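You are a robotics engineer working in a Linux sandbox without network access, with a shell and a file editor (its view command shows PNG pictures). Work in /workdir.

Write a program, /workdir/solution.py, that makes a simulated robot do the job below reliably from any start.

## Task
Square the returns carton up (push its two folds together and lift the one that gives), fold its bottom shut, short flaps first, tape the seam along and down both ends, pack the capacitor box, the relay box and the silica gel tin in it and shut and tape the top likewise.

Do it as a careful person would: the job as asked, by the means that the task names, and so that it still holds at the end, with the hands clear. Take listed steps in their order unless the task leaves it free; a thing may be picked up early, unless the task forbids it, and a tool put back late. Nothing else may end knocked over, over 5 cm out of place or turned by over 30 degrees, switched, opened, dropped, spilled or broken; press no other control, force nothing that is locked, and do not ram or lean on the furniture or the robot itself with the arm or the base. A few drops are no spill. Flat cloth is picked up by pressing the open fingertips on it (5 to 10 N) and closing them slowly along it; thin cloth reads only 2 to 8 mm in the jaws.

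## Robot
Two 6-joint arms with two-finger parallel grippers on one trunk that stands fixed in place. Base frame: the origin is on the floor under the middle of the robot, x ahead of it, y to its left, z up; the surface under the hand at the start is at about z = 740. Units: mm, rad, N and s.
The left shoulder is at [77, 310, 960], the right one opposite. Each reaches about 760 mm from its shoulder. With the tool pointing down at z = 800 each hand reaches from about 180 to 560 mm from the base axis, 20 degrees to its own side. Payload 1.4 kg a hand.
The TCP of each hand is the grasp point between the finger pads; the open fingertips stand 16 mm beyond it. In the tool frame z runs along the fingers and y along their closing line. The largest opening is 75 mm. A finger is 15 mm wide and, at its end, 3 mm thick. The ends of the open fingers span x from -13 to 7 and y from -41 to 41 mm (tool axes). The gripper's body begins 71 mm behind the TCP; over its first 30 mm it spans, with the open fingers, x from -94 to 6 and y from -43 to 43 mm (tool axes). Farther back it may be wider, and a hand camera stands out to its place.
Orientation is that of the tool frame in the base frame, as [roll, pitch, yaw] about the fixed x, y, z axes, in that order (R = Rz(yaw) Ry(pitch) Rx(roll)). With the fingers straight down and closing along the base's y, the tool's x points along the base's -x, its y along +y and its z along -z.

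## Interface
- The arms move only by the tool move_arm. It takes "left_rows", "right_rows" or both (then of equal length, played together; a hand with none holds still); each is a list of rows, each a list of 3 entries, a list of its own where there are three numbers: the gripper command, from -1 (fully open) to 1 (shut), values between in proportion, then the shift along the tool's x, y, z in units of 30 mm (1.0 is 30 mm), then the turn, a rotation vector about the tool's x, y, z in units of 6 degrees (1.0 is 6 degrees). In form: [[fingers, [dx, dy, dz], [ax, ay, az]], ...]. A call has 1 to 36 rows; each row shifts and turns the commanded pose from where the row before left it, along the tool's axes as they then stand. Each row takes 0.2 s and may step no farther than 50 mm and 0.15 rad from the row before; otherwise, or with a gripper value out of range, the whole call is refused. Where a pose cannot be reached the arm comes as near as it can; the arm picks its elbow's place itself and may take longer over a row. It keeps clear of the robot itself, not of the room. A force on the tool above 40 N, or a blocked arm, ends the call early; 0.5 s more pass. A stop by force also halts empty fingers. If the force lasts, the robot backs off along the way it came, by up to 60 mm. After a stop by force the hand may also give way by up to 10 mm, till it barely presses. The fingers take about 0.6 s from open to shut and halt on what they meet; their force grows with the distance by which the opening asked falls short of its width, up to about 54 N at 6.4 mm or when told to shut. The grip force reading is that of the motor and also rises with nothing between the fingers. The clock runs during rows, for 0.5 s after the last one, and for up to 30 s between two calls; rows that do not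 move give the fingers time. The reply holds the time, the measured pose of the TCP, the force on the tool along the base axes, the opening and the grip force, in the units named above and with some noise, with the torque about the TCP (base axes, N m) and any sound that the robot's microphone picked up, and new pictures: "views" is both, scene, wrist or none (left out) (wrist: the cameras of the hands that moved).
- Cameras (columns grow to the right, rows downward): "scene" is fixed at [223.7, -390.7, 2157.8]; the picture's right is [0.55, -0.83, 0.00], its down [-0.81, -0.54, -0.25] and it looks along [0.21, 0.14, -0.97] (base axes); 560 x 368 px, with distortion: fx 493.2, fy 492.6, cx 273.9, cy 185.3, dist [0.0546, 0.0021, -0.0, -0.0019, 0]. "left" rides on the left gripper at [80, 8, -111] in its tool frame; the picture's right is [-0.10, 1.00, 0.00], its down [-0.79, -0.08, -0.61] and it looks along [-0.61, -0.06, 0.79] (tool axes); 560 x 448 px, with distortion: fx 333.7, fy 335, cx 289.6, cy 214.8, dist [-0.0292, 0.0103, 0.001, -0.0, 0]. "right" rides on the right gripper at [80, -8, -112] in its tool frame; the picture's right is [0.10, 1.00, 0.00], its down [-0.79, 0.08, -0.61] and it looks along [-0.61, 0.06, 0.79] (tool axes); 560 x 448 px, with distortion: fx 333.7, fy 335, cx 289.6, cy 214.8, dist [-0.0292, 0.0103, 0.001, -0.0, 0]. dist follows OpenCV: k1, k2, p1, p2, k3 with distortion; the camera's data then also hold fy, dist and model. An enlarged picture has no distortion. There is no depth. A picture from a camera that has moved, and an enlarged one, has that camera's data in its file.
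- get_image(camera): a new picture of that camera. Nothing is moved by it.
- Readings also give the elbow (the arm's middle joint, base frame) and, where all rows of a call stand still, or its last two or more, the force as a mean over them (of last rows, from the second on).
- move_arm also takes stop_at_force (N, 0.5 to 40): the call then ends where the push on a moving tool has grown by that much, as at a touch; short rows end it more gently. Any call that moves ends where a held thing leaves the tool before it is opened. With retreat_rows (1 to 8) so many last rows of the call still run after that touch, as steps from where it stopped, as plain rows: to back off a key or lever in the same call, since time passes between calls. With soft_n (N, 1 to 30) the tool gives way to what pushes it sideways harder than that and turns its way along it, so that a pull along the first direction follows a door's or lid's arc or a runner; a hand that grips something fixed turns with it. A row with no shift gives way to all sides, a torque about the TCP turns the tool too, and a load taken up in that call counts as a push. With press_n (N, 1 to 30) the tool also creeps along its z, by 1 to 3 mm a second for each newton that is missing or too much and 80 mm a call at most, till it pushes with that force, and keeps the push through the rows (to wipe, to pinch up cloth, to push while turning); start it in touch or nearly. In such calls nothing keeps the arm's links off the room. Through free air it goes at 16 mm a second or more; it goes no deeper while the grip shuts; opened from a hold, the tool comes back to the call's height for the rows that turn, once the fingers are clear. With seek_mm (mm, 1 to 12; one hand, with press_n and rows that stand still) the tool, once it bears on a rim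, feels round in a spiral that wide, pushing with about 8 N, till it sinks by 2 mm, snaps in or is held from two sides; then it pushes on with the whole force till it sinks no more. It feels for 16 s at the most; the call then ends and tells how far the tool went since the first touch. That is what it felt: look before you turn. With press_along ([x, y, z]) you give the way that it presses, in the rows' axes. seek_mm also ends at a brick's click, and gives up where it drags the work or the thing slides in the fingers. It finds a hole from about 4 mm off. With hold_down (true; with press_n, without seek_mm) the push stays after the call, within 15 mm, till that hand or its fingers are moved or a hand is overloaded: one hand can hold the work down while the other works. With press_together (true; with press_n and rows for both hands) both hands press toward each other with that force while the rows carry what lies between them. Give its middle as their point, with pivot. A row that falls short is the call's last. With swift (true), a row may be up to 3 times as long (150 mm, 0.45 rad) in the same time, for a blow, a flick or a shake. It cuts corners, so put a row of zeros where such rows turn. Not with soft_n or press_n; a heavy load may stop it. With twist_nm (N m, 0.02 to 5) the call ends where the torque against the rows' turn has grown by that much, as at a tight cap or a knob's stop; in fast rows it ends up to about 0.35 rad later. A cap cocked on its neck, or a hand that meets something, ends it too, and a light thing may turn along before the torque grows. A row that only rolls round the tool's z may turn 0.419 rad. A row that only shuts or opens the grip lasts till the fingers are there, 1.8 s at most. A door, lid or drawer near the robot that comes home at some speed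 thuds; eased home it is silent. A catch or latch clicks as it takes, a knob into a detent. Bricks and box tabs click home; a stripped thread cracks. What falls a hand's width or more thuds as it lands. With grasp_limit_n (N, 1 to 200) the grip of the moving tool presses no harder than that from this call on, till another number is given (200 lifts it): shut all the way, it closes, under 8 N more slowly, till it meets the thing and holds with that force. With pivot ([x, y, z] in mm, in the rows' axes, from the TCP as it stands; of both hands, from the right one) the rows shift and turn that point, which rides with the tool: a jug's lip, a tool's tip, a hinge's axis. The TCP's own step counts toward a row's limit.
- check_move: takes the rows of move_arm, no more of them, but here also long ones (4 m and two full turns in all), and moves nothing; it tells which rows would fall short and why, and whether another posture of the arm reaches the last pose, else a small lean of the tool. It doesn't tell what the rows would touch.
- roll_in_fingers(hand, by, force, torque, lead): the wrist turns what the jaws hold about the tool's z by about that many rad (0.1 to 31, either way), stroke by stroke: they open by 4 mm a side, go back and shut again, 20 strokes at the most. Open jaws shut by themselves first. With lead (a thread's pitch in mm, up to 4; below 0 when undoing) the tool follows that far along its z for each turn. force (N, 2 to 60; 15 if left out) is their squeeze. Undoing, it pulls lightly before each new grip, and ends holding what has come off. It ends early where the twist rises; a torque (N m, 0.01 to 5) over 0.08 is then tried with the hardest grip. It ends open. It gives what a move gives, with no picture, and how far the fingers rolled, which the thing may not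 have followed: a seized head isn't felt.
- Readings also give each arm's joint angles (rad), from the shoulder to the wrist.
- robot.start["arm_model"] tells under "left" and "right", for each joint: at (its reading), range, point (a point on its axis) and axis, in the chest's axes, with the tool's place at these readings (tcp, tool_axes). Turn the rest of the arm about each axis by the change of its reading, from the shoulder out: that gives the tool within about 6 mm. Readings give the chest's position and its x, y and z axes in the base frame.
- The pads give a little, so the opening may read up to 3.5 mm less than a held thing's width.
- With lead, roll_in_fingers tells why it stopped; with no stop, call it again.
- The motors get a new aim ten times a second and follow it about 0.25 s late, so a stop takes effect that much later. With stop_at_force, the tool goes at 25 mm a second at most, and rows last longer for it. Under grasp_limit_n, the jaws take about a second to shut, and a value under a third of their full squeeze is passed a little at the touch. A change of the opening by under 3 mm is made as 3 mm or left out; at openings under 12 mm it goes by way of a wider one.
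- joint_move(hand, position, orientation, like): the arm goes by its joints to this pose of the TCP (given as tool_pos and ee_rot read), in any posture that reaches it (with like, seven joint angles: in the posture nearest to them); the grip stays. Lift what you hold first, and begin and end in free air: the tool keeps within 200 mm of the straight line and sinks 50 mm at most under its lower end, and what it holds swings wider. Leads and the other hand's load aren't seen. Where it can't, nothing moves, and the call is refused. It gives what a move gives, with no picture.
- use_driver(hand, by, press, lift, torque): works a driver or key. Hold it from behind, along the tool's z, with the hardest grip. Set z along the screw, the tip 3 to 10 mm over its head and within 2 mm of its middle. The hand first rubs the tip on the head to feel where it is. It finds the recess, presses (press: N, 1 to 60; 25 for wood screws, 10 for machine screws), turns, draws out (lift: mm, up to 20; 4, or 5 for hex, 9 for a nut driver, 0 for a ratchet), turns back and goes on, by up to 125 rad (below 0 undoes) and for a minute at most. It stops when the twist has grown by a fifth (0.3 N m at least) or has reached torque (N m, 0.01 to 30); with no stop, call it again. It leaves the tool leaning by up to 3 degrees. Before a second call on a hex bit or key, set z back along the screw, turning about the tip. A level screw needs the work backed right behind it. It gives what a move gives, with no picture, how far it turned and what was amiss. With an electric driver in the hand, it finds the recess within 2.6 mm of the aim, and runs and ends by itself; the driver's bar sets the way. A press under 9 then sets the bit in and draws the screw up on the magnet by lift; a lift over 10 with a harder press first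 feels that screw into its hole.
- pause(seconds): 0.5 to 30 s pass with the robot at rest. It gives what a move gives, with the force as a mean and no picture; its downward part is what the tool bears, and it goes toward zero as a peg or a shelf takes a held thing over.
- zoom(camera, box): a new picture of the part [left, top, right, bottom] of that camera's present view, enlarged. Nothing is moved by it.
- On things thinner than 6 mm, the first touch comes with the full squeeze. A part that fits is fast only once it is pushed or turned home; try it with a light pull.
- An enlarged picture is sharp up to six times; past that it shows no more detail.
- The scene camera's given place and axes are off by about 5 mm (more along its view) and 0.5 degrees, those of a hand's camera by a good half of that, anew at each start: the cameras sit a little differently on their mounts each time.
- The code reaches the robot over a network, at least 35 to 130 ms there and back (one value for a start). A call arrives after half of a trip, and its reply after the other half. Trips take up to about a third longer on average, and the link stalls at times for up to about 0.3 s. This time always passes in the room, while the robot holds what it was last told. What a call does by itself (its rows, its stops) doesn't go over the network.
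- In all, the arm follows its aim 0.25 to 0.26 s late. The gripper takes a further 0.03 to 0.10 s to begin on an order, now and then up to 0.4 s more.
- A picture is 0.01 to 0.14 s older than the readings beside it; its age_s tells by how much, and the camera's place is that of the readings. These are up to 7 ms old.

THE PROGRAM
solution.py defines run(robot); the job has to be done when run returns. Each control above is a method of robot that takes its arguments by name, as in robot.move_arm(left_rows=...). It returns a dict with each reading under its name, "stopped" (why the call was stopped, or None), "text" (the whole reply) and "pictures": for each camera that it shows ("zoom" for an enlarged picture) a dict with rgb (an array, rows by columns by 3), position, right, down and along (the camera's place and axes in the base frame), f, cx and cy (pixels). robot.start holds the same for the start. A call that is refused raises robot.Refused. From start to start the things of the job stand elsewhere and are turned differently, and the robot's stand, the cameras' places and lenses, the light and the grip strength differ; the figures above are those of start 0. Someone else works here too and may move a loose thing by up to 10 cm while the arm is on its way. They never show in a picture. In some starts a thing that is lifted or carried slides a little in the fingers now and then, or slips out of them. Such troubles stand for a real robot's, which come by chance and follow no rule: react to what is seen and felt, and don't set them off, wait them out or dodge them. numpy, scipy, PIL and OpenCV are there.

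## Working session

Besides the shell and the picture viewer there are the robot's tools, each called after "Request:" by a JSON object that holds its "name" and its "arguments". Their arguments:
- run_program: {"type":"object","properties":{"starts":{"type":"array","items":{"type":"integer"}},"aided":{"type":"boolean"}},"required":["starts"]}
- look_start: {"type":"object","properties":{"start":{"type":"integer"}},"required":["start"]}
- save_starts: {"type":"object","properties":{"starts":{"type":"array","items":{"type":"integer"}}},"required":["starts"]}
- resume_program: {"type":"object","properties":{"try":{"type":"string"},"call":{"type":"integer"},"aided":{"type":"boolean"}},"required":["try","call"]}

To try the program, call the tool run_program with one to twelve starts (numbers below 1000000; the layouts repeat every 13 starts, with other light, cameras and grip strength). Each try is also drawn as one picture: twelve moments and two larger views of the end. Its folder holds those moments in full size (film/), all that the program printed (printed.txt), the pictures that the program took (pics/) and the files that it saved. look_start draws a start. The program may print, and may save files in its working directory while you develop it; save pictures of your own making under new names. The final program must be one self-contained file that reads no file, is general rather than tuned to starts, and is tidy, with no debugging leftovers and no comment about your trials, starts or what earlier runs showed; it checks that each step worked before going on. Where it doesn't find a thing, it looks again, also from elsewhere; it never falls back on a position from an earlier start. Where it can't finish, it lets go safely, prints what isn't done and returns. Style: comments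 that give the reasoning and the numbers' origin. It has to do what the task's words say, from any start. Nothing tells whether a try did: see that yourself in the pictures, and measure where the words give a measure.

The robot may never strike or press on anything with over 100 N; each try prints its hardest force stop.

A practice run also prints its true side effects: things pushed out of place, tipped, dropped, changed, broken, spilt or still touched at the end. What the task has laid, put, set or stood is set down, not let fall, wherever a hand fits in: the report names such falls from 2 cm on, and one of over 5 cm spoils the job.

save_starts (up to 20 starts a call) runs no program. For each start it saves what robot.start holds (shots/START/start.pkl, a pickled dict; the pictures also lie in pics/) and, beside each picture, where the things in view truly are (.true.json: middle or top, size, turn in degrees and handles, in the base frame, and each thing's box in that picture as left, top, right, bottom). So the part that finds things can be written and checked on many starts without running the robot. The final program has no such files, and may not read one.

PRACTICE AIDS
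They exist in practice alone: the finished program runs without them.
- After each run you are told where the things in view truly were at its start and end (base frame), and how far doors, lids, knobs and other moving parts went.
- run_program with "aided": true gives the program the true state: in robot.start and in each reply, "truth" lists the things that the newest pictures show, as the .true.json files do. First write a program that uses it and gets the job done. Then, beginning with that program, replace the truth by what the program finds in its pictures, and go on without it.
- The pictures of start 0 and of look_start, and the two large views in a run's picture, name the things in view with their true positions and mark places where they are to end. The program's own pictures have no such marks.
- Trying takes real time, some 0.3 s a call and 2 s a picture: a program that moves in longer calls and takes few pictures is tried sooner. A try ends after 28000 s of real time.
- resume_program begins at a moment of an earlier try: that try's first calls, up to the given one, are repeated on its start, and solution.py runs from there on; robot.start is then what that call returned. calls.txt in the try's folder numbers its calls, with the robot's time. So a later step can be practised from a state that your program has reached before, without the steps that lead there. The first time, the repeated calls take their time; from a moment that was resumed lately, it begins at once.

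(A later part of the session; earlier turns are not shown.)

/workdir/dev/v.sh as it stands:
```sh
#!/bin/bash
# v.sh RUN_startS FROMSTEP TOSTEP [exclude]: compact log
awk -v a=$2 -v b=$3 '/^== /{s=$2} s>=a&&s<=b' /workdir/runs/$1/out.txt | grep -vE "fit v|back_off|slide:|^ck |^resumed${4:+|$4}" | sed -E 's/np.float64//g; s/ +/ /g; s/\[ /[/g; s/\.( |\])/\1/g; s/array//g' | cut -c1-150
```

```bash
cd /workdir; cat src/c_things.py
```

```text
# ----------------------------------------------------------------------------- the things
NEAR, RIGHT, FAR, LEFT = range(4)  # the carton's sides, as seen from the robot at a yaw of 0
OPEN, SHUT = (0, 0, 0, 0), (90, 90, 90, 90)
CIRCLE = turn(Z, np.arange(32) * np.pi / 16) @ X


def frame_of(y, z):
    return np.c_[np.cross(y, z), y, z]


def corners(centre, half, R):
    return centre + (np.array(list(itertools.product((-1, 1), repeat=3))) * half) @ R.T


class Carton:
    """The carton, resting on the table with the middle of its walls over (x, y). Its creases
    are 240 and 170 mm apart, its walls 100 mm high, its flaps 85 mm long, its board 4 mm thick.
    At a yaw of 0 its long walls run from left to right (u). pitch: 0 lying with the end to be
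    worked on toward the robot, 90 with that end up. skew: the angle between its walls, 2 when
    flat. flaps, under: how far the flaps of that end and of the other one are folded in."""

    def __init__(self, x, y, yaw, pitch=90.0, skew=90.0, flaps=OPEN, under=OPEN):
        skew = min(max(skew, 2), 178)
        self.state = dict(x=x, y=y, yaw=yaw, pitch=pitch, skew=skew, flaps=flaps, under=under)
        self.__dict__.update(self.state)
        self.u = turn(Z, yaw * DEG) @ -Y
        self.v = np.cross(Z, self.u)
        self.frame = np.c_[self.u, self.v, Z]
        self.axes = turn(self.u, -pitch * DEG) @ np.c_[self.u, Z, -self.v]
        long, short = 120 * self.u, 85 * self.axes @ vec(np.cos(skew * DEG), np.sin(skew * DEG), 0)
        self.creases = np.array([-long - short, long - short, long + short, short - long])
        self.middle = vec(x, y, 0)
        self.middle[2] = TABLE_Z - self.outline()[..., 2].min()

    def but(self, **changes):
        return Carton(**{**self.state, **changes})

    def moved(self, **by):
        return self.but(**{name: self.state[name] + change for name, change in by.items()})

    def off(self, other):
        """How far it is from another pose, with a degree of yaw counted as 4 mm."""
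        return np.linalg.norm([self.x - other.x, self.y - other.y, 4 * wrap(self.yaw - other.yaw)])

    def way_to(self, goal, count):
        by = {name: goal.state[name] - self.state[name] for name in ("x", "y", "yaw", "skew")}
        return [self.moved(**{name: t * change for name, change in by.items()}) for t in np.linspace(0, 1, count)]

    def at(self, u, v, height):
        return vec(self.x, self.y, TABLE_Z + height) + u * self.u + v * self.v

    def flap(self, side, angle=None, end=1):
        """The middle of a flap's hinge, half of that hinge as a vector, the direction from the
        hinge to the flap's free edge, and the normal in which the flap moves as it folds in."""
        a, b = self.creases[side], self.creases[(side + 1) % 4]
        angle = ((self.flaps if end > 0 else self.under)[side] if angle is None else angle) * DEG
        up, inward = end * self.axes[:, 2], np.cross(self.axes[:, 2], unit(b - a))
        # The short flaps hinge one thickness lower, so as to lie under the long ones.
        hinge = self.middle + (a + b) / 2 + (47 if side % 2 else 51) * up - 2 * inward
        return (hinge, (b - a) / 2, np.cos(angle) * up + np.sin(angle) * inward,
                np.cos(angle) * inward - np.sin(angle) * up)

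    def flap_box(self, side, end=1):
        hinge, half, out, normal = self.flap(side, end=end)
        return box(hinge + 42.5 * out, (2 * np.linalg.norm(half), 4, 85), frame_of(normal, out))

    def boxes(self, without=None):
        """Walls and flaps as boxes; `without` leaves out that side's flap of the working end."""
        boxes = [self.flap_box(side, end) for side in range(4) for end in (1, -1) if (side, end) != (without, 1)]
        for side in range(4):
            hinge, half, up, inward = self.flap(side, 0)
            boxes.append(box(hinge - up * ((hinge - self.middle) @ up), (2 * np.linalg.norm(half) + 8, 4, 100), frame_of(inward, up)))
        return boxes

    def outline(self):
        return np.array([corners(*b) for b in self.boxes()])

    def well(self):
        """All that is not inside the open carton, up to the height of its flaps."""
        height = self.top() + 83
        return [box(self.at(218 * u, 183 * v, height / 2), (600 - 400 * abs(u), 600 - 400 * abs(v), height), self.frame)
                for u, v in ((1, 0), (-1, 0), (0, 1), (0, -1))]

    def rim(self):
        """Points all over its walls and flaps, some 30 mm apart."""
        flaps = [self.flap(side, end=end) for side in range(4) for end in (1, -1)]
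        along = np.linspace(-1, 1, 8)[:, None]
        return np.vstack([hinge + along * half + reach * out for hinge, half, out, _ in flaps for reach in (-25, 0, 30, 60, 85)])

    def top(self):
        """The height of the long flaps' outer faces above the table, once they are shut."""
        return self.middle[2] - TABLE_Z + 53

    def pinch(self, side, along, slant, flip, askew=0.0, back=0.0):
        """The pose of jaws that hold a flap 64 mm from its hinge and `along` from its middle.
        The fingers point at the hinge, turned by `slant` within the flap's plane and by `askew`
        out of it. `back` draws them off the flap: over its free edge, or over its side if they lie along it."""
        hinge, half, out, _ = self.flap(side)
        aim, normal = self.flap(side, self.flaps[side] + askew)[2:]
        sideways = unit(half) * np.sin(slant * DEG)
        z = sideways - aim * np.cos(slant * DEG)
        away = out - 0.6 * sideways if abs(slant) < 70 else -z
        return hinge + 64 * out + along * unit(half) + back * away, frame_of(flip * normal, z)

    def bent(self, side, angle):
        return self.but(flaps=tuple(angle if i == side else a for i, a in enumerate(self.flaps)))


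class Good:
    """One of the things to be packed, by the middle of its top face and its yaw."""
    SIZES = {"capacitor box": vec(110, 54, 42), "relay box": vec(100, 48, 36), "silica gel tin": vec(52, 52, 47)}

    def __init__(self, name, top, yaw):
        self.name, self.top, self.yaw, self.size = name, top, yaw, self.SIZES[name]
        self.round = self.size[0] == self.size[1]

    def moved(self, x=0.0, y=0.0, yaw=0.0):
        return Good(self.name, self.top + vec(x, y, 0), self.yaw + yaw)

    def boxes(self):
        return [box(self.top - Z * self.size[2] / 2, self.size, turn(Z, self.yaw * DEG))]

    def pose(self, hold, up=0.0):
        """The hand's pose for a hold (heading, lean, side), with the fingertips 24 mm below the top."""
        heading, lean, side = hold
        return self.top + (up - 8) * Z, down(self.yaw + heading, lean, side)

    def balls(self, hold):
        """The good in the tool's frame, once it is held."""
        middles = np.outer((-1, 0, 1), X) * (self.size[0] - self.size[1]) / 2 + (8 - self.size[2] / 2) * Z
        return np.c_[middles @ down(0, hold[1]), [30] * 3]

    def rim(self):
        """Points round the top face, from its middle, and their outward normals, side by side."""
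        if self.round:
            return 25.6 * CIRCLE, CIRCLE
        axes, along = turn(Z, self.yaw * DEG), np.linspace(-0.85, 0.85, 8)[:, None]
        sides = [(X, Y), (Y, -X), (-X, -Y), (-Y, X)]
        points = np.vstack([(normal + along * way) * self.size / 2 for normal, way in sides])
        return points @ axes.T, np.repeat([normal for normal, _ in sides], 8, 0) @ axes.T

    def edges(self, eye):
        """Points on those edges that an eye sees, from the middle of the top face, and the ways that they run."""
        (rim, normals), height = self.rim(), self.size[2] * Z
        facing = ((eye - self.top - rim) * normals).sum(1) > 15
        # Upright edges lie where one side is in sight and the next is not, and at the corner between two such sides.
        turns = np.flatnonzero((facing | np.roll(facing, 1)) & (np.arange(32) % 8 == 0) if not self.round else facing != np.roll(facing, 1))
        posts = rim[turns] if self.round else (normals[turns] + normals[turns - 1]) @ turn(Z, self.yaw * DEG) * self.size / 2 @ turn(Z, -self.yaw * DEG)
        upright = (posts[:, None] - np.linspace(0.15, 0.85, 6)[:, None] * height).reshape(-1, 3)
        ways = np.cross(Z, normals)
        return np.vstack([rim, rim[facing] - height, upright]), np.vstack([ways, ways[facing], np.tile(Z, (len(upright), 1))])


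class Gun:
    """The tape gun. In its own frame x runs from the handle to the head and z is up as it lies on its
    side plate; the sizes were measured in the pictures. Plate up (side = -1), it is its mirror image."""
    HUB, HANDLE, ROLLER = vec(33, 11, 27), vec(-90, -17, 0), vec(139, -49, 0)
    BALLS = vec([-138, -17, 0, 20], [-100, -17, 0, 20], [105, -30, 0, 28], [139, -49, 0, 26],
                *[[33 + 30 * x, 11 + 30 * y, 0, 29] for x, y, _ in CIRCLE[::4]])

    def __init__(self, x, y, yaw, side=1, up=0.0):
        self.x, self.y, self.yaw, self.side = x, y, yaw, side
        self.centre, self.axes = vec(x, y, TABLE_Z + 29 + up), turn(Z, yaw * DEG)

    def at(self, points):
        return self.centre + (points * vec(1, self.side, 1)) @ self.axes.T

    def moved(self, x=0.0, y=0.0, yaw=0.0, up=0.0):
        return Gun(self.x + x, self.y + y, self.yaw + yaw, self.side, up)

    def near(self, other, mm, degrees):
        return self.side == other.side and np.linalg.norm(other.centre - self.centre) < mm and abs(wrap(other.yaw - self.yaw)) < degrees

    def way_to(self, goal):
        return [self.moved(t * (goal.x - self.x), t * (goal.y - self.y), t * wrap(goal.yaw - self.yaw)) for t in np.linspace(0, 1, 7)]

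    def boxes(self):
        parts = ((33, 11, 0), (108, 108, 58)), ((120, -35, 0), (65, 55, 58)), (self.HANDLE, (130, 21, 29))
        return [box(self.at(middle), size, self.axes) for middle, size in parts]

    def circle(self, radius):
        """Points round the hub, on the roll's upper face. Where the plate is up, it covers them up to y = 26."""
        points = self.HUB + radius * CIRCLE
        return self.at(points if self.side > 0 else points[points[:, 1] > 24])

    def outline(self):
        """Its red parts: the hub of the roll and the handle, of which the plate may cover 17 mm."""
        covered = 8.5 * (self.side < 0) * X
        return [self.circle(36), corners(self.at(self.HANDLE - covered), vec(65, 10.5, 14.5) - covered, self.axes)]

    def pose(self, grasp, up=0.0):
        return self.at(grasp.at) + up * Z, self.axes @ grasp.axes


class GunOnEdge(Gun):
    """After a fall, the gun may stand on any two of its roll, its roller and the end of its handle."""
    TILTS = 21, -50, 187  # how far its head is then raised, by its sizes

    def __init__(self, x, y, yaw, tilt):
        super().__init__(x, y, yaw)
        self.tilt, self.axes = tilt, self.axes @ turn(Y, -tilt * DEG) @ turn(X, -90 * DEG)
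        self.centre[2] += TABLE_Z - np.vstack(self.outline())[:, 2].min()

    def moved(self, x, y, yaw):
        return GunOnEdge(self.x + x, self.y + y, self.yaw + yaw, self.tilt)

    def outline(self):
        """The tape, from its roll to the roller, and the handle."""
        tape = [vec(x, y, z) + radius * CIRCLE for (x, y, _), radius in ((self.HUB, 54), (self.ROLLER, 12)) for z in (-24, 24)]
        return [self.at(np.vstack(tape)), super().outline()[1]]


class Grasp:
    """The hand on the gun's handle, in the gun's frame. The fingers are tilted toward the head,
    and to the side; facing is 1 with the hand's camera toward the head, and -1 the other way round."""

    def __init__(self, tilt, facing, side=0.0, along=-62):
        self.at = vec(along, -17, -2)
        self.axes = turn(X, -side * DEG) @ frame_of(-facing * Y, turn(Y, -tilt * DEG) @ -Z)

    def in_tool(self, points):
        return (points - self.at) @ self.axes

    def balls(self):
        return np.c_[self.in_tool(Gun.BALLS[:, :3]), Gun.BALLS[:, 3]]
```

```bash
cd /workdir; ls runs/125_start524/pics | tail -30; ls runs/125_start524/film; tail -40 runs/125_start524/printed.txt; ls runs/125_start524/v0[6-9]*.jpg
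```

```text
593_zoom.json
593_zoom.png
603_zoom.json
603_zoom.png
606_right.json
606_right.png
609_zoom.json
609_zoom.png
620_zoom.json
620_zoom.png
623_right.json
623_right.png
626_zoom.json
626_zoom.png
636_zoom.json
636_zoom.png
639_right.json
639_right.png
642_zoom.json
642_zoom.png
653_zoom.json
653_zoom.png
656_right.json
656_right.png
659_zoom.json
659_zoom.png
668_zoom.json
668_zoom.png
671_zoom.json
671_zoom.png
00_0s.png
01_28s.png
02_75s.png
03_128s.png
04_188s.png
05_303s.png
06_434s.png
07_672s.png
08_795s.png
09_933s.png
10_1132s.png
11_1324s.png
runs/125_start524/v060_fit.jpg
runs/125_start524/v061_fit.jpg
runs/125_start524/v062_fit.jpg
runs/125_start524/v063_fit.jpg
runs/125_start524/v064_rim.jpg
runs/125_start524/v065_solid.jpg
runs/125_start524/v066_fit.jpg
runs/125_start524/v067_fit.jpg
runs/125_start524/v068_fit.jpg
runs/125_start524/v069_fit.jpg
runs/125_start524/v070_fit.jpg
runs/125_start524/v071_fit.jpg
runs/125_start524/v072_fit.jpg
runs/125_start524/v073_fit.jpg
runs/125_start524/v074_fit.jpg
runs/125_start524/v075_fit.jpg
runs/125_start524/v076_fit.jpg
runs/125_start524/v077_fit.jpg
runs/125_start524/v078_fit.jpg
runs/125_start524/v079_fit.jpg
runs/125_start524/v080_fit.jpg
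runs/125_start524/v081_fit.jpg
runs/125_start524/v082_fit.jpg
runs/125_start524/v083_fit.jpg
runs/125_start524/v084_fit.jpg
runs/125_start524/v085_fit.jpg
runs/125_start524/v086_fit.jpg
runs/125_start524/v087_fit.jpg
runs/125_start524/v088_fit.jpg
runs/125_start524/v089_fit.jpg
runs/125_start524/v090_fit.jpg
runs/125_start524/v091_fit.jpg
runs/125_start524/v092_fit.jpg
runs/125_start524/v093_fit.jpg
runs/125_start524/v094_fit.jpg
runs/125_start524/v095_fit.jpg
```

View /workdir/runs/125_start524/film.png

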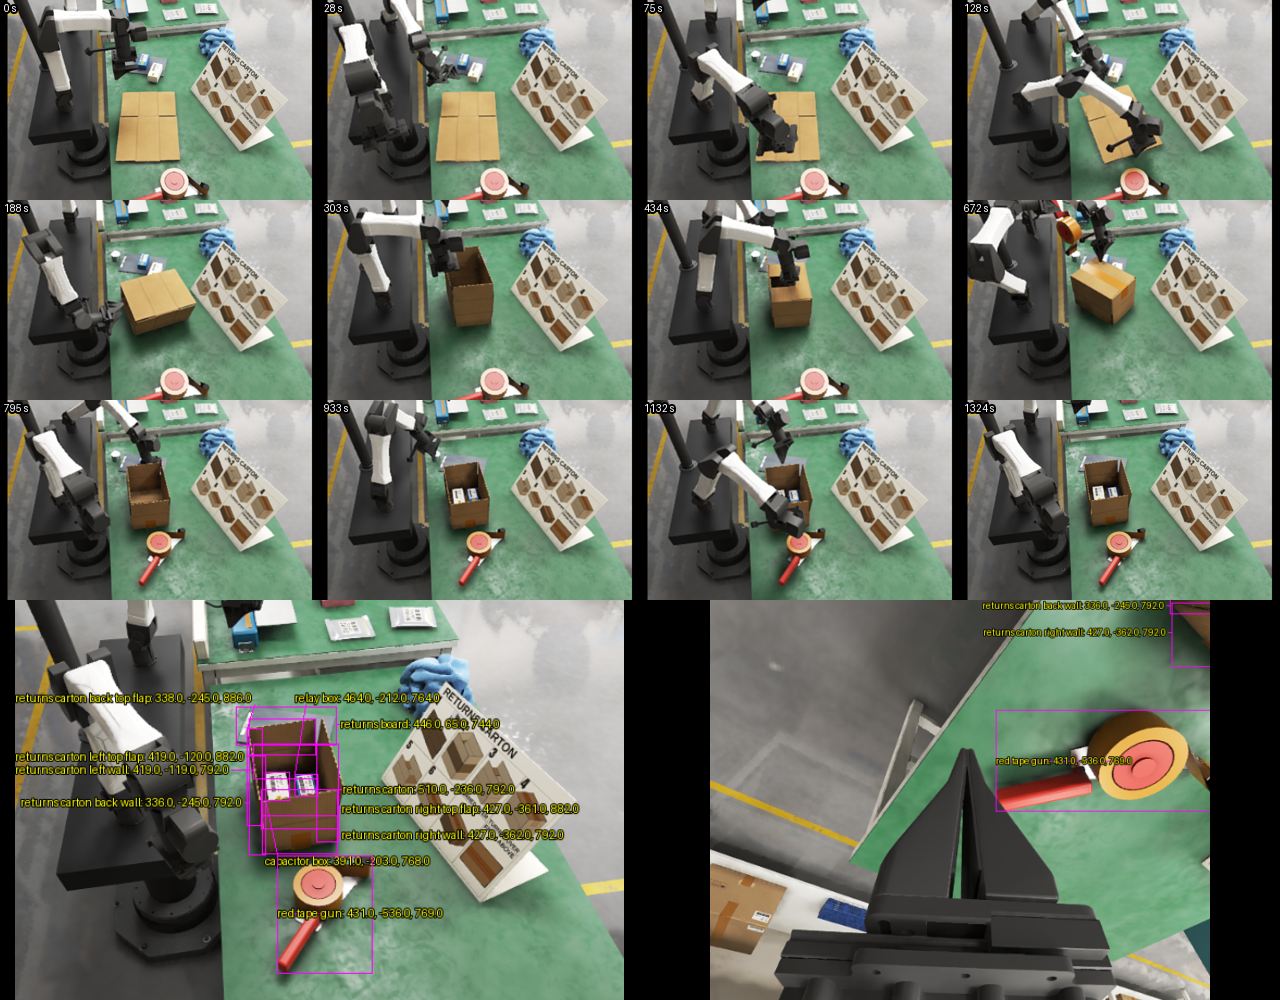

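```bash
cd /workdir; cat dev/trace.py; python3 dev/trace.py 125_start524 1048 1066 l | head -40; grep -n "fold_short_flaps" -A1 runs/125_start524/out.txt | head -12 | cut -c1-330
```

```text
# trace.py RUN_startS t0 t1: tips per call
import sys;sys.path.insert(0,'/workdir/dev')
from dbg import *
f=open(f'/workdir/runs/{sys.argv[1]}/log.pkl','rb');t0,t1=map(float,sys.argv[2:4]);hs=[h for h in HANDS if len(sys.argv)<5 or h[0] in sys.argv[4]]
try:
  while 1:
    c,g,r=pickle.load(f)
    if r['clock']>t1:break
    if r['clock']>t0:
        o=f"{r['clock']:.0f}"
        for h in hs:
            R=Rotation.from_euler('xyz',r[h+'_ee_rot']).as_matrix();p=vec(*r[h+'_tool_pos'])+R@FINGERTIP
            o+=f" | {p.round(1)} cmd {(c[h][0]+c[h][1]@FINGERTIP).round().astype(int)} F{np.round(r[h+'_wrist_force']).astype(int)} w{r[h+'_grip_width']}"
        print(o)
except EOFError:pass
1049 | [ 399.2  206.8 1048.4] cmd [ 388  212 1037] F[1 0 1] w0.4
1058 | [ 426.2 -111.2  917.3] cmd [ 425 -100  906] F[0 0 1] w0.4
1063 | [ 432.6 -155.4  873.4] cmd [ 430 -144  865] F[ 4 -4  0] w0.4
124:  fold_short_flaps:346 t=346 | l [ 432 -199  898] e=[  5 -10  10] F=[ 2 -3  2] | r [ 436 -316  890] e=[0 5 2] F=[0 1 3]
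125-   T  KTF=7 [ 354 -259  876] y1 t90 mid=[ 441. -261.] LBF=121 LW=88 RBF=127
126:  fold_short_flaps:348 t=370 | l [ 429 -181  976] e=[ 1 -1 -2] F=[ 0  0 -2] | r [ 434 -329  978] e=[-1  1 -1] F=[-3  1  0]
127-   T  KTF=5 [ 353 -259  876] y1 t90 mid=[ 440. -261.] LBF=73 LW=88 RBF=77
--
497:  fold_short_flaps:346 STOP t=1063 | l [ 430 -144  865] e=[0 0 0] F=[ 4 -4  0] | r [ 437 -396  866] e=[0 0 0] F=[-3  1  0]
498-   T  KBF=90 cap[ 396 -233  768]y-92t0 [ 513 -272  792] y0 t90 mid=[ 426. -274.] FTF=-8 LBF=90 LW=89 rel[ 468 -235  765]y-91t1 RBF=90 sil[ 410 -345  771]y-5t0
--
513:  fold_short_flaps:346 STOP t=1100 | l [ 438 -162  860] e=[0 0 0] F=[ 4 -5 -3] | r [ 443 -413  867] e=[0 0 0] F=[-2 -1  0]
514-   T  cap[ 397 -248  768]y-91t0 [ 514 -284  792] y1 t90 mid=[ 427. -287.] FBF=90 FTF=-8 LBF=90 LW=89 rel[ 469 -249  765]y-89t3 RBF=90 sil[ 413 -360  771]y-4t0
--
529:  fold_short_flaps:346 STOP t=1138 | l [ 434 -173  858] e=[0 0 0] F=[-1 12  4] | r [ 455 -421  869] e=[0 0 0] F=[ 2 -8  0]
```

```bash
cd /workdir; cat dev/dbg.py | head -90
```

```text
# development harness: loads the parts of the program and adds logging
import sys,glob,pickle,os
for _f in sorted(glob.glob('/workdir/src/*.py')):
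    exec(compile(open(_f).read(),_f,'exec'),globals())
np.set_printoptions(precision=1,suppress=True,linewidth=170)
from lib import project,ray as _ray,onz
_play=Arms.play
WORLD=[]
def _logged(s,paths,settle=1,**k):
    for h,v in paths.items():
        q,m=inverse(h,np.array([a for a,b in v]),np.array([b for a,b in v]))
        if m.min()<.02:print('WARN reach',h,round(m.min(),2),q[m.argmin()]/DEG)
        d=box_gaps(s.balls(h,q),FIXED+WORLD);d[:,[0,1,2,3,10,11,12,13]]=99
        if d.min()<0 and 'stop_at_force' not in k:print('WARN hits',h,round(d.min()),'ball',np.unravel_index(d.argmin(),d.shape)[1],'row',np.unravel_index(d.argmin(),d.shape)[0],'of',len(v))
    n=max(len(v) for v in paths.values())
    B=[s.balls(h,np.array([inverse(h,*paths[h][min(i,len(paths[h])-1)])[0] if h in paths else s.joints(h) for i in range(n)])) for h in HANDS]
    if ball_gap(*B).min()<3:print('WARN arms',round(ball_gap(*B).min()))
    ok=_play(s,paths,settle,**k)
    ex=[l for l in s.reading['text'].split('\n') if l and not l.startswith(('clock','left_','right_','chest')) and 'allow a turn' not in l and 'as was asked' not in l and not re.fullmatch(r'stops so far: \d+.{0,25}',l)]
    if ex:print('   |',*[e[:170] for e in ex])
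    pickle.dump((dict(s.command),dict(s.grip),{k:v for k,v in s.reading.items() if k not in('pictures','truth')}),open('log.pkl','ab'))
    return ok
Arms.play=_logged
def quiet(): sys.stdout=open('out.txt','w',buffering=1)
def resumed(robot,run):
    a=Arms(robot);f=open(glob.glob(f'/workdir/runs/{run:03d}_*' if isinstance(run,int) else f'/workdir/runs/{run}')[0]+'/log.pkl','rb')
    try:
        while True:
            x=pickle.load(f);c,r=x[0],x[-1];g=x[1] if len(x)==3 else {h:1 for h in HANDS}
            if r['clock']<=robot.start['clock']+.3:a.command,a.grip=c,g
    except EOFError:pass
    return a
def one(a,tag,hs=HANDS):
    o=f"{tag} t={a.reading['clock']:.0f}"
    for h in hs:
        o+=f" | {h[0]} {np.round(a.point(h)).astype(int)} e={np.round(a.pose(h)[0]-a.command[h][0]).astype(int)} F={np.round(a.force(h)).astype(int)}"
        if .5<a.width(h)<74:o+=f" w={a.width(h)}"
    print(o)
def truth(a):
    t=a.robot.check_move(right_rows=[[a.grip['right'],[0,0,0],[0,0,0]]]).get('truth') or []
    return {x['name'].replace('returns carton','').strip() or 'carton':x for x in t}
def state(a,tag='',gun=False):
    t=truth(a);o=[]
    for n,x in sorted(t.items()):
        if 'now' in x:
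            if abs(x['now'])>=2 and n!='back wall' and not(n=='right wall' and 'left wall' in t):o.append(''.join(w[0] for w in n.replace('back','k').split()).upper()+f"={x['now']:.0f}")
        elif n=='carton' or gun and 'gun' in n:o.append(f"{n[-3:]}={np.array(x['centre']).astype(int)} y{x['yaw']:.0f} t{x['tilt']}")
        elif 'tape' in n and 'gun' not in n:o.append(str(x))
    print('   S',tag,*o);return t
_n=[0]
def save(a,p,name):
    _n[0]+=1;f=f'v{_n[0]:02d}_{name}';cv2.imwrite(f+'.png',p['rgb'][:,:,::-1]);pickle.dump((p,{k:v for k,v in a.reading.items() if k!='pictures'}),open(f+'.pkl','wb'))
def look(a,pt,size=400,name='s'):
    if not hasattr(a,'sc'):a.sc=a.robot.start['pictures'].get('scene') or a.robot.get_image(camera='scene')['pictures']['scene']
    c=a.sc;u=project(c,pt);w=size*c['f']/((pt-c['position'])@c['along'])/2;hh,ww=c['rgb'].shape[:2];w2=min(w*ww/hh,ww/2);w=min(w,hh/2)
    x=np.clip(u[0],w2,ww-w2);y=np.clip(u[1],w,hh-w)
    save(a,a.robot.zoom(camera='scene',box=[int(x-w2),int(y-w),int(x+w2),int(y+w)])['pictures']['zoom'],name)
def wrist(a,h,name='w'): save(a,a.robot.get_image(camera=h)['pictures'][h],name)
def sleeve(O,M,th=90,bot=(0,0,0,0),top=(0,0,0,0)):
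    import geo
    return [b[:3] for b in geo.carton(O,M,th,bot,top)]
def variant():
    # the n-th try since dev/var was emptied
    if os.getcwd()=='/tmp/mock':return int(os.environ.get('V',0))
    for k in range(99):
        try:os.mkdir(f'/workdir/dev/var/{k}');print('variant',k,os.getcwd());return k
        except FileExistsError:pass
MOCK=os.getcwd().startswith('/tmp/mock')
```

```bash
cd /workdir; cat src/j_job.py src/h_taping.py
```

```text
class Job(Folding, Taping, Packing):
    """The steps of the job, and what is done when one of them fails."""

    def steps(self):
        def shut(end):
            return [("fold the %s's short flaps" % end, self.fold_short_flaps),
                    ("fold the %s's far flap" % end, lambda: self.fold_long_flap(FAR)),
                    ("fold the %s's near flap" % end, lambda: self.fold_long_flap(NEAR)),
                    ("tape the %s" % end, self.tape)]

        return [("find the things", self.survey), ("open the carton", self.square_up), ("stand it up", self.stand_up),
                ("square it up", self.true_up), *shut("bottom"), ("turn it over", self.turn_over),
                *[("pack the " + name, lambda name=name: self.pack(name)) for name in Good.SIZES],
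                *shut("top"), ("put the tape gun back", self.return_gun)]

    def back_off(self, hand):
        """Takes a hand straight away from whatever it is near, by the way that frees it best."""
        arms = self.arms
        p, R = arms.pose(hand)
        ways = [length * way for length in (0, 60, 120, 200) for way in (Z, -R[:, 2], unit(Z - R[:, 2]))]

        def worth(by):
            q, spare = inverse(hand, *stack((p + t * by, R) for t in (0.25, 0.5, 0.75, 1)))
            gaps = arm_gaps(hand, arms.balls(hand, q), self.boxes()).min(-1)
            return min(gaps[-1], 25) + min(gaps.min(), 0) + 1000 * min(spare.min() - 0.02, 0) - 0.02 * np.linalg.norm(by)

        arms.move({hand: (p, R)}, step=10)
        arms.move({hand: (p + max(ways, key=worth), R)}, step=10, stop_at_force=15)

    def let_go(self):
        """Frees both hands. What they carry is set down where it was picked up."""
        arms = self.arms
        arms.wait(1.5)  # jaws that have lost their hold take a second to shut
        arms.unsure.update(HANDS)
        for hand in HANDS:
            if hand in self.held and arms.width(hand) < 10:
                del self.held[hand]
                arms.load[hand] = NOTHING
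        for hand in sorted(HANDS, key=lambda hand: hand not in self.held):
            if hand not in self.held and arms.grip[hand] > 0 and arms.width(hand) > 1:
                arms.fingers({hand: max(0.6 - arms.width(hand) / 37.5, -1)})
            self.back_off(hand)
        for hand, (thing, hold) in list(self.held.items()):
            arms.travel({hand: thing.pose(hold, 40)}, self.boxes(), step=25)
            if isinstance(thing, Gun):
                self.put_gun(thing, hold)
            else:
                self.put_good(hand, thing, hold, [thing.pose(hold, 70)])

    def recover(self):
        """Finds out anew where the carton and the gun are."""
        carton = self.carton
        if carton.flaps == carton.under == OPEN and carton.skew > 35:
            self.look(carton.but(pitch=0), carton.but(pitch=90), carton.but(pitch=0, skew=2), skew=8)
        elif carton.skew > 35 and SHUT not in (carton.flaps, carton.under):
            self.look(skew=5)
        else:
            self.look()
        self.find_gun()

    def attempt(self, name, step):
        for self.trial in (0, 1, 2, 3, 4, 4, 4):
            try:
                if self.trial and self.gun:
                    self.let_go()
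                    self.recover()
                step()
                return True
            except (Trouble, self.arms.robot.Refused) as trouble:
                print("Trying to %s: %s." % (name, trouble))
        return False

    def stand_back(self):
        if self.gun:
            self.let_go()
            self.eyes.make_way(self.carton.outline(), self.boxes())


def run(robot):
    job = Job(robot)
    steps = job.steps()
    undone = [name for name, _ in itertools.dropwhile(lambda step: job.attempt(*step), steps)]
    job.attempt("stand back", job.stand_back)
    print("Not done: %s." % ", ".join(undone) if undone else "The carton is packed and taped.")


class Strip:
    """Lays one strip of tape, with the gun in the right hand. Stations are (u, height, swing): the place of
    the roller's axis from the middle of the carton's top, and how far the handle leans to the left.
    The roller's radius is 12 mm."""
    ROLLER = TAPING.in_tool(Gun.ROLLER)
    WEIGHTS = (TAPING.in_tool(vec(15, -8, 0)), 4), (vec(-44, 0, -70), 4)  # the gun and the hand
    # Tape sticks within some 13 mm of the seam and from 4 N on. Where it does not, these are tried: (aside, harder).
    SEARCH = (-10, 0.6), (10, 0.6), (-20, 1.0), (20, 1.0), (0, 1.6)

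    def __init__(self, job, carton):
        self.job, self.arms, self.carton = job, job.arms, carton
        self.error = vec(0, 0, 0)  # where the roller is read to be, less where it is on the carton
        self.trim = self.free = vec(0, 0, 0)  # what the command needs beyond that; what it needs in free air
        self.begun = False

    def aim(self, u, height, swing):
        """Where the roller should be read to be. Pressed on the top, the gun yields sideways by 4 mm in the fingers."""
        return vec(u, np.interp(swing, (-8, 15), (0, 4.5)), height) + self.error

    def pose(self, u, height, swing, force=0 * X):
        carton = self.carton
        R = carton.frame @ turn(Y, -swing * DEG) @ np.c_[-Z, X, -Y] @ TAPING.axes
        where = carton.at(*(self.aim(u, height, swing) + self.trim + carton.top() * Z))
        return place("right", R, self.ROLLER, where, carton.frame @ force, self.WEIGHTS)

    def read(self):
        carton = self.carton
        return (self.arms.point("right", self.ROLLER) - carton.at(0, 0, carton.top())) @ carton.frame

    def go(self, *stations, step=8):
        """Gives by how much the roller falls short of the last station."""
        self.arms.move(*[{"right": self.pose(*station)} for station in stations], step=step, settle=2)
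        self.job.mind_gun()
        return self.aim(*stations[-1][:3]) - self.read()

    def lift(self, *stations, step=8):
        """Goes on through free air."""
        self.trim = vec(self.free[0], self.trim[1], self.free[2])
        self.go(*stations, step=step)

    def press(self, normal, newtons, station, pull=1.2):
        """Goes to a station on a face, against the tape's pull. The soft wrist trails and strays, which is made
        up for as it goes. Returns False if the roller has dropped off the face."""
        short = self.go((*station, -newtons * normal + pull * np.cross(normal, Y)))
        depth = short @ normal
        if depth > 10 and pull > 0:
            return False
        self.job.expect(np.abs(short).max() < 40, "the roller has lost its way on the carton")
        self.trim = np.clip(self.trim + vec(0.5, 0.8, 0.5) * (short - depth * normal), -25, 25)
        self.error -= 0.7 * depth * normal
        return True

    def roll(self, normal, newtons, stations):
        """Rolls along a face. While the tape sticks, it is heard to rip off the roll every 20 mm; where it falls
        silent, the roller goes back and tries anew. Gives where the face ended under it, if it did."""
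        sounds, search, aside, harder = self.arms.sounds, list(self.SEARCH), 0, 0
        heard, lost, i, mark = 0, 0, 1, self.read()
        while i < len(stations):
            rips, before = sounds.count("rip"), self.read()
            if not self.press(normal, newtons + harder, stations[i]):
                return before
            if sounds.count("rip") > rips:
                if i >= lost:
                    search, aside = list(self.SEARCH), 0
                heard, mark = i, self.read()
            elif np.linalg.norm(self.read() - mark) > 27 and search:
                by, harder = search.pop(0)
                lost, i = max(lost, i), max(heard - 1, 0)
                u, height, swing = stations[i]
                here = self.read() - self.error + 14 * normal
                self.lift((here[0], here[2], swing))
                self.error[1] += by - aside
                aside = by
                self.go((u + 14 * normal[0], height + 14 * normal[2], swing))
                self.touch_down(normal, newtons + harder, stations[i])
                mark = self.read()
            i += 1

    def touch_down(self, normal, newtons, station):
        self.begun = True
        for share in (0.7, 1):
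            self.press(normal, share * newtons, station, pull=0)

    def first_part(self, boxes):
        """Up the right end and along the seam to near its middle."""
        self.arms.travel({"right": self.pose(172, -66, -8)}, boxes)
        self.trim = self.free = self.go((172, -68, -8))
        self.carton, aside = self.job.eyes.off_seam(self.carton, self.arms.point("right", self.ROLLER))
        self.error[1] = self.read()[1] - aside
        self.job.expect(abs(self.error[1]) < 32, "the tape gun has turned in the fingers")
        self.go((146, -68, -8))
        # Much more than 5 N would push the carton from under the left hand.
        self.touch_down(X, 4.8, (136, -68, -8))
        self.roll(X, 4.8, [(136, height, -8) for height in range(-68, -7, 12)])
        self.trim[1] += 6  # the joints' friction now holds the roller back the other way
        self.lift((134, 10, -6, -2.5 * X), (126, 22, -3, -1.5 * X), (112, 23, 0, -1.2 * X))
        self.touch_down(Z, 5, (112, 12, 2))
        self.job.expect(self.roll(Z, 5, [(112, 12, 2)] + [(u, 12, 8) for u in (90, 68, 46, 25)]) is None, "the roller has left the carton")
        self.press(Z, 6, (25, 12, 8), pull=-0.5)

    def second_part(self):
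        """On along the seam and down the left end."""
        way = [(u, 12, np.interp(u, (-112, 0), (52, 12))) for u in (25, 0, -25, -50, -72, -94, *range(-112, -190, -10))]
        # The roller drops off the far edge when its axis is 4 to 14 mm beyond, which tells where that edge is.
        edge = self.roll(Z, 5, way)
        self.job.expect(edge is not None and abs(edge[0] + 129) < 50, "the roller has left the carton")
        self.error[0] = edge[0] + 129
        self.lift((-150, -6, 52, -1.2 * Z), (-142, -8, 52, -1.2 * Z))
        self.touch_down(-X, 4.6, (-136, -9, 52))
        self.roll(-X, 4.8, [(-136, height, 52) for height in (-9, -22, -34, -46, -58, -67)])

    def break_off(self):
        """Drawn away by some 10 cm, the tape snaps."""
        u, _, height = self.read() - self.error
        if u > 0:
            self.lift((u + 25, height + 20, 0), (u + 45, 45, 5), (250, 45, 12), step=12)
        else:
            self.lift((u - 34, height + 10 + 30 * (u > -125), 45), (-215, max(height, 0) + 10, 32), (-205, 55, 22), step=12)
        return u


class Taping(Bench):
    """Handles the tape gun."""

    def take_gun(self, grasp, newtons=200):
        arms = self.arms
        arms.travel({"right": self.gun.pose(grasp, 70)}, self.boxes(), {"right": -0.6})
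        view = self.eyes.from_hand("right")
        # The camera looks along the gun at a slant: glare bleaches it, and its height has to be fitted too.
        view.hidden |= view.rgb.min(-1) > 215
        gun, misfit = fit_outline(view, red_mask(view), self.gun, dict(x=4, y=4, yaw=2, up=3))
        seen = misfit < 0.45 and gun.near(self.gun, 45, 20)
        self.confirm(seen, self.gun.centre, "tape gun")
        self.gun = gun = gun.moved(up=np.clip(gun.centre[2] - TABLE_Z - 31, -2, 8)) if seen else self.gun
        self.gun_home = self.gun_home or gun
        arms.move({"right": gun.pose(grasp, 50)}, step=15)
        self.expect(arms.move({"right": gun.pose(grasp, 10)}, step=5, stop_at_force=14), "a finger came down on the tape gun")
        arms.move({"right": gun.pose(grasp)}, step=5)
        arms.fingers({"right": 1}, 4 if newtons > 20 else 7, grasp_limit_n=newtons)
        self.mind_gun()

    def lift_gun(self, grasp):
        self.take_gun(grasp)
        self.held["right"], self.arms.load["right"] = (self.gun, grasp), grasp.balls()
        self.arms.move({"right": self.gun.pose(grasp, 28)}, step=8)
        self.mind_gun()

    def mind_gun(self):
        self.expect(17 < self.arms.width("right") < 27, "the tape gun is not in the hand")  # its handle is 21 mm thick

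    def put_gun(self, gun, grasp):
        arms = self.arms
        arms.move({"right": gun.pose(grasp, -3)}, step=5)
        arms.fingers({"right": -0.6})
        self.held.pop("right", None)
        arms.load["right"], self.gun = NOTHING, gun
        arms.move({"right": gun.pose(grasp, 70)})

    def topple_gun(self):
        """A gun that stands on its edge is pushed over by its roll or its head, toward its place if the hand
        can get behind it. The fingertip rises as it pushes; else its friction would hold the gun down."""
        arms, gun = self.arms, self.gun
        across = gun.axes[:, 2] * np.sign(gun.axes[:, 2] @ (GUN_READY.centre - gun.centre))

        def poses(option):
            sign, along, heading, lean, roll = option
            R = down(bearing_of("right", gun.centre) + heading, lean, 0, roll)
            return [tip("right", R, gun.at(along * X) + sign * by * across + up * Z)
                    for by, up in ((-70, 90), (-70, 8), (-34, 8), (55, 62), (55, 100))]

        options = itertools.product((1, -1), (40, 70, 100), (0, -25, 25, -50, 50), range(20, 71, 10), (0, 90, -90))
        way = poses(arms.easiest("right", options, lambda option: poses(option)[:2], self.boxes(), 1, 3))
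        arms.travel({"right": way[0]}, self.boxes(), {"right": 1})
        arms.move(*[{"right": pose} for pose in way[1:]], step=6)

    def flip_gun(self):
        """Pinched lightly near the end of its handle, the gun pivots between the pads. It is raised until it
        hangs head down, and the hand swings over to its other side. There it grips hard and brings the gun down.
        If it has not swung all the way, its head lands first; so the grip is eased again for the last bit."""
        arms, before, after = self.arms, Grasp(20, -1, along=-104), Grasp(28, 1, along=-104)
        self.take_gun(before, 11)
        gun, goal = self.gun, Gun(GUN_READY.x, GUN_READY.y, GUN_READY.yaw, -self.gun.side)
        way = [(gun.at(before.at + vec(ahead, 0, up)), gun.axes @ Grasp(tilt, -1).axes)
               for ahead, up, tilt in ((15, 100, 25), (70, 200, 40), (160, 262, 60), (170, 275, 80))]
        arms.move(*[{"right": pose} for pose in way], step=12, swing=0.06, settle=5)
        arms.fingers({"right": 1}, 4, grasp_limit_n=200)
        self.held["right"], arms.load["right"] = (goal, after), after.balls()
        self.mind_gun()
        arms.travel({"right": (goal.at(after.at + vec(100, 0, 190)), goal.pose(after)[1])}, self.boxes(), step=25)
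        arms.move({"right": goal.pose(after, 30)}, step=8)
        arms.fingers({"right": 1}, 4, grasp_limit_n=16)
        self.mind_gun()
        self.put_gun(goal, after)

    def carry_gun(self, goal):
        """Moves the gun to a goal, lying on its side and just clear of the table. Where one grasp does not reach
        all the way, the gun is set down and taken anew. After a fall it may have to be drawn nearer or turned over."""
        options = vec(*itertools.product(range(-45, 46, 15), (-1, 1), range(-20, 21, 10)))
        for _ in range(9):
            gun = self.gun
            if isinstance(gun, GunOnEdge):
                self.topple_gun()
                self.find_gun()
                continue
            if gun.near(goal, 25, 10):
                return
            if gun.near(GUN_UPSIDE_DOWN, 25, 10):
                self.flip_gun()
                self.find_gun()
                continue
            # Where the plate is up, it covers the root of the handle.
            grasps = [Grasp(*option, -62 if gun.side > 0 else -88) for option in options]
            way, boxes = gun.way_to(goal if gun.side > 0 else GUN_UPSIDE_DOWN), self.table.tall + self.carton.boxes()
            gaps = [box_gaps((place.at(Gun.BALLS[:, :3]), Gun.BALLS[:, 3]), boxes).min() for place in way]
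            rooms = [self.arms.room("right", *stack(place.pose(grasp, up) for grasp in grasps), boxes + place.boxes()[:2], -0.6)
                     .clip(max=gap - min(gaps[0], 0) + 12) for place, gap in zip(way, gaps) for up in (0, 70)]
            rooms = np.minimum.accumulate(rooms)[1::2].clip(max=12)
            # The hand's camera sees the gun best when the fingers lean toward its head.
            worth = (rooms > 0) * (np.arange(len(way))[:, None] + 1) * 10 + rooms - np.abs(options - vec(25, -1, 0)) @ vec(0.05, 1, 0.2)
            last, best = np.unravel_index(worth.argmax(), worth.shape)
            if last and rooms[last, best] > 0:
                self.lift_gun(grasps[best])
                self.arms.move(*[{"right": place.pose(grasps[best], 28)} for place in self.gun.way_to(way[last])], step=15)
                self.mind_gun()
                self.put_gun(way[last], grasps[best])
            else:
                way = GUN_READY.at(Gun.HUB) - gun.at(Gun.HUB)
                self.drag("right", gun.at(Gun.HUB), 38, way * min(1, 170 / np.linalg.norm(way)), 18)
                self.find_gun()
        raise Trouble("the tape gun cannot be brought to its place")

    def return_gun(self):
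        self.carry_gun(self.gun_home)
        self.find_gun()
        self.expect(self.gun.near(self.gun_home, 32, 15), "the tape gun is not back in its place")

    def taped(self):
        """Whether tape covers the seam and runs down both ends. A full tail is 60 mm long;
        those of the top run into those of the bottom."""
        seam = seam_taped(self.look(), self.carton)
        tails = [self.eyes.tail(hand, self.carton, self.boxes()) for hand in HANDS]
        return seam and min(tails) > (94 if self.carton.under == SHUT else 50)

    def hold_down(self, place, orientations, grip, stations):
        """The left hand presses on the carton's top, through stations (height, force). It gives the poses
        that take it off again. The soft wrist gives way at a slant, so the command has to move along that
        slant while the force grows or wanes; else the fingertips would take the carton along."""
        arms, carton = self.arms, self.carton

        def poses(R, top=carton.at(*place, carton.top()), stations=stations):
            return [tip("left", R, top + height * Z, -force * Z) for height, force in stations]

        R = arms.easiest("left", orientations, poses, [], grip, 5)
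        return poses(R), lambda: poses(R, arms.point("left"), ((0, -6), (45, -6)))

    def tape(self):
        """The left hand presses the long flaps shut, astride the seam, while the right one tapes. Once the
        tape holds them, it leaves the seam to the roller and holds the carton down beside it."""
        arms, shut = self.arms, self.carton.flaps == SHUT
        if shut and self.taped():
            return
        self.bring(TAPE_SPOTS)
        self.carry_gun(GUN_READY)
        carton = self.carton
        stations = ((75, -9), (4, -9), (4, 20)) if shut else ((85, 0), (45, 0), (20, 6), (5, 16), (2, 20))
        astride, leave = self.hold_down((-35, 0), [down(carton.yaw - 90, lean) for lean in (44, 50, 56, 62)], -1, stations)
        arms.travel({"left": astride[0]}, self.boxes(), {"left": -0.25 if shut else -1})
        self.expect(self.still_there(), "the carton has been moved")
        arms.move(*[{"left": pose} for pose in astride[1:-1]], step=6)
        arms.grip["left"] = -0.25  # nearer to the seam, the fingertips have more leverage
        arms.move({"left": astride[-1]}, step=3, settle=2)
        height = arms.point("left")[2] - TABLE_Z - carton.top()
        self.expect(-12 < height < 17 and self.still_there(20), "the flaps do not go flat")
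        self.lift_gun(TAPING)
        strip, boxes = Strip(self, carton.but(flaps=SHUT)), self.others() + carton.but(flaps=SHUT).boxes()
        rips = arms.sounds.count("rip")
        try:
            strip.first_part(boxes)
            self.expect(arms.sounds.count("rip") > rips + 3, "the tape does not stick")
            self.carton = strip.carton
            orientations = [down(carton.yaw - 90, lean, -30) for lean in (38, 45, 52, 59)]
            beside, leave_beside = self.hold_down((-75, 66), orientations, 1, ((45, -9), (2, -9), (2, 17)))
            arms.move(*[{"left": pose} for pose in leave()], step=8)
            arms.fingers({"left": 1})
            leave = leave_beside
            arms.move(*[{"left": pose} for pose in beside], step=8, settle=2)
            strip.second_part()
        finally:
            # While the tape still joins the gun to the carton, the left hand must not let go.
            at_left = strip.begun and arms.width("right") > 17 and strip.break_off() <= 0
            arms.move(*[{"left": pose} for pose in leave()], step=8)
            if at_left:
                self.eyes.make_way(carton.outline(), boxes, ["left"])
                strip.go((-120, 75, 22), (40, 70, 12), (190, 45, 12), step=25)
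        arms.travel({"right": self.gun.pose(TAPING, 28)}, boxes)
        self.mind_gun()
        self.put_gun(self.gun, TAPING)
        self.expect(self.taped(), "the tape does not cover the seam and both ends")
```

```bash
cd /workdir; dev/v.sh 125_start157 6 7 | grep -vE "^ *@|^ T " | head -120
```

```text
== 6 fold the bottom's near flap call=188 t=438 real=560 cpu=52
 grip take_flaps {'left': (0, -103, 74, 1)}
 take_flaps:132 t=446 | l [376 -110 990] e=[0 1 0] F=[-1 0 0] w=56.9
 take_flaps:133 t=449 | l [376 -111 990] e=[1 0 0] F=[0 0 0] w=2.5
 bend:369 t=453 | l [426 -109 973] e=[4 0 4] F=[2 0 2] w=2.9
 bend:369 t=455 | l [445 -109 967] e=[11 0 16] F=[-2 5 11] w=3.2
 fold_long_flap:392 t=462 | r [441 -219 953] e=[1 6 13] F=[-7 -4 18]
 leave_flaps:153 t=464 | l [435 -108 950] e=[4 1 -6] F=[5 -1 -4] w=30.2
 leave_flaps:153 t=466 | l [444 -45 965] e=[0 1 0] F=[2 0 0] w=29.5
 fold_long_flap:394 t=468 | r [450 -216 933] e=[13 9 16] F=[-3 0 11]
 fold_long_flap:397 t=484 | r [425 -217 1003] e=[-1 0 0] F=[0 -1 0]
 look t=489 C(478,-176,y6,p90,s93)
 folded 0 52
 folded 0 52
 peer v029_peer C(478,-176,y6,p90,s93) [(0, 71), (1, 70), (2, 51), (3, 90)]
== 7 tape the bottom call=211 t=495 real=635 cpu=56
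 shove C(450,-180,y39,p90,s93) -> C(450,-180,y39,p90,s93) [(([-124., 0., 151]), ([0.8, 0 , -0.6])), (([124., 0., 151]), ([-0.6, 0.7, -0.4]))]
 look t=524 C(449,-166,y36,p90,s93)
 take_gun:138 t=531 | r [333 -563 808] e=[0 1 2] F=[0 -1 2] w=59.8
 take_gun:139 t=533 | r [332 -563 768] e=[-1 0 2] F=[0 0 0] w=59.8
 take_gun:140 t=535 | r [333 -563 757] e=[-1 1 1] F=[0 -1 0] w=59.8
 take_gun:141 t=537 | r [332 -563 757] e=[-2 0 1] F=[-1 2 2] w=22.0
 lift_gun:147 t=538 | r [323 -558 779] e=[-10 5 -5] F=[1 -1 -5] w=22.0
 carry_gun:225 t=542 | r [405 -587 779] e=[-5 -6 -3] F=[0 -1 -4] w=22.0
WARN hits right -3 ball 40 row 6 of 7
 put_gun:155 t=544 | r [408 -584 758] e=[-2 -4 6] F=[1 -4 12] w=22.0
WARN hits right -3 ball 40 row 0 of 1
 put_gun:156 t=546 | r [406 -581 753] e=[-4 0 2] F=[-2 2 0] w=59.8
 put_gun:159 t=547 | r [407 -581 826] e=[-3 0 1] F=[-3 2 -1] w=59.8
 tape:271 t=556 | l [434 -138 930] e=[18 -18 25] F=[-1 0 9]
 tape:273 t=558 | l [435 -142 927] e=[23 -26 33] F=[0 0 12] w=46.4
Trying to tape the bottom: the flaps do not go flat.
 look t=576 C(449,-167,y35,p90,s94)
 match_gun G(431,-535,y50) 1 0.06
 gun G(431,-535,y50) 1
 shove C(450,-180,y39,p90,s94) -> C(450,-180,y39,p90,s94) [(([-124., 67., 151]), ([0.8, 0 , -0.6])), (([124., 67., 151]), ([-0.6, 0.7, -0.4]))]
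 look t=603 C(446,-163,y35,p90,s94)
 shove C(450,-180,y39,p90,s94) -> C(450,-180,y39,p90,s94) [(([0., 89., 151]), ([0.7, -0.6, -0.4])), (([0., -89., 151]), ([0 , 0.8, -0.6]))]
 look t=624 C(446,-181,y37,p90,s94)
WARN arms -7
WARN arms -2
 tape:271 t=635 | l [430 -156 929] e=[18 -20 25] F=[-1 1 9]
 tape:273 t=637 | l [431 -158 927] e=[23 -26 33] F=[-1 1 12] w=47.2
 take_gun:138 t=646 | r [400 -593 804] e=[1 2 1] F=[0 1 0] w=60.1
 take_gun:139 t=649 | r [399 -594 764] e=[0 1 1] F=[-1 2 0] w=60.1
 take_gun:140 t=650 | r [399 -595 754] e=[0 0 1] F=[-2 2 0] w=60.1
 take_gun:141 t=652 | r [399 -595 754] e=[0 0 1] F=[2 -2 0] w=22.0
 lift_gun:147 t=654 | r [397 -600 773] e=[-3 -5 -8] F=[0 0 -6] w=22.0
 band -4 -7
 | heard: rip
 | heard: rip
 | heard: rip
 | heard: rip
 | heard: rip
 | heard: rip
 | heard: rip
 | heard: rip
 tape:285 t=693 | l [436 -164 984] e=[0 0 -1] F=[-2 2 -1] w=47.2
 tape:286 t=695 | l [436 -164 984] e=[0 1 0] F=[0 0 0]
 tape:288 t=702 | l [463 -75 928] e=[-1 -20 29] F=[-4 3 16]
 | heard: rip
 | heard: rip
 | heard: rip
 | heard: rip
 | heard: rip
 | heard: rip
 | heard: rip
 | heard: rip
 | heard: snap
 tape:293 t=745 | l [475 -85 985] e=[1 0 0] F=[5 -3 1]
WARN hits right 0 ball 40 row 6 of 7
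 put_gun:155 t=762 | r [400 -597 753] e=[1 -2 3] F=[0 -1 6] w=22.0
WARN hits right 0 ball 40 row 0 of 1
 put_gun:156 t=764 | r [400 -595 750] e=[0 0 0] F=[0 0 0] w=59.8
 put_gun:159 t=765 | r [399 -595 822] e=[0 0 -2] F=[0 -1 0] w=59.8
 look t=771 C(498,-180,y52,p90,s94)
 taped seam True
 taped tail left 37
 taped tail right 20
Trying to tape the bottom: the tape does not cover the seam and both ends.
 look t=796 C(497,-182,y52,p90,s94)
 match_gun G(433,-540,y49) 1 0.07
 gun G(433,-540,y49) 1
 look t=802 C(498,-180,y52,p90,s94)
 taped seam True
 taped tail left 36
 taped tail right 21
 shove C(450,-180,y39,p90,s94) -> C(450,-180,y39,p90,s94) [(([0., 89., 151]), ([0.7, -0.6, -0.4])), (([0., -89., 151]), ([0 , 0.8, -0.6]))]
 look t=838 C(443,-179,y38,p90,s94)
WARN arms -6
WARN arms -6
 tape:271 t=846 | l [429 -160 952] e=[0 1 0] F=[0 0 1] w=46.4
 tape:273 t=852 | l [421 -149 927] e=[16 -19 31] F=[-5 7 20] w=46.4
 take_gun:138 t=862 | r [401 -598 804] e=[-1 0 1] F=[0 0 0] w=60.1
 take_gun:139 t=864 | r [402 -599 764] e=[1 0 1] F=[0 1 0] w=60.1
 take_gun:140 t=866 | r [401 -598 753] e=[0 0 0] F=[-2 1 1] w=60.1
 take_gun:141 t=867 | r [401 -598 752] e=[-1 1 -1] F=[0 -1 1] w=22.0
 lift_gun:147 t=869 | r [398 -604 773] e=[-3 -5 -8] F=[0 0 -5] w=22.0
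 band -4 -5
 | heard: rip
 | heard: rip
 | heard: rip
 | heard: rip
 | heard: rip
 | heard: rip
 | heard: rip
 | heard: rip
 tape:285 t=908 | l [426 -157 984] e=[1 -1 0] F=[0 1 0] w=46.4
 tape:286 t=910 | l [427 -156 985] e=[1 -1 1] F=[-2 2 0]
 tape:288 t=916 | l [457 -76 927] e=[-1 -22 28] F=[-3 1 20]
 | heard: rip
 | heard: rip
 | heard: rip
 | heard: rip
 | heard: rip
 | heard: rip
 | heard: rip
 | heard: rip
 | heard: snap
 tape:293 t=958 | l [472 -87 981] e=[0 -1 -4] F=[2 -1 0]
```

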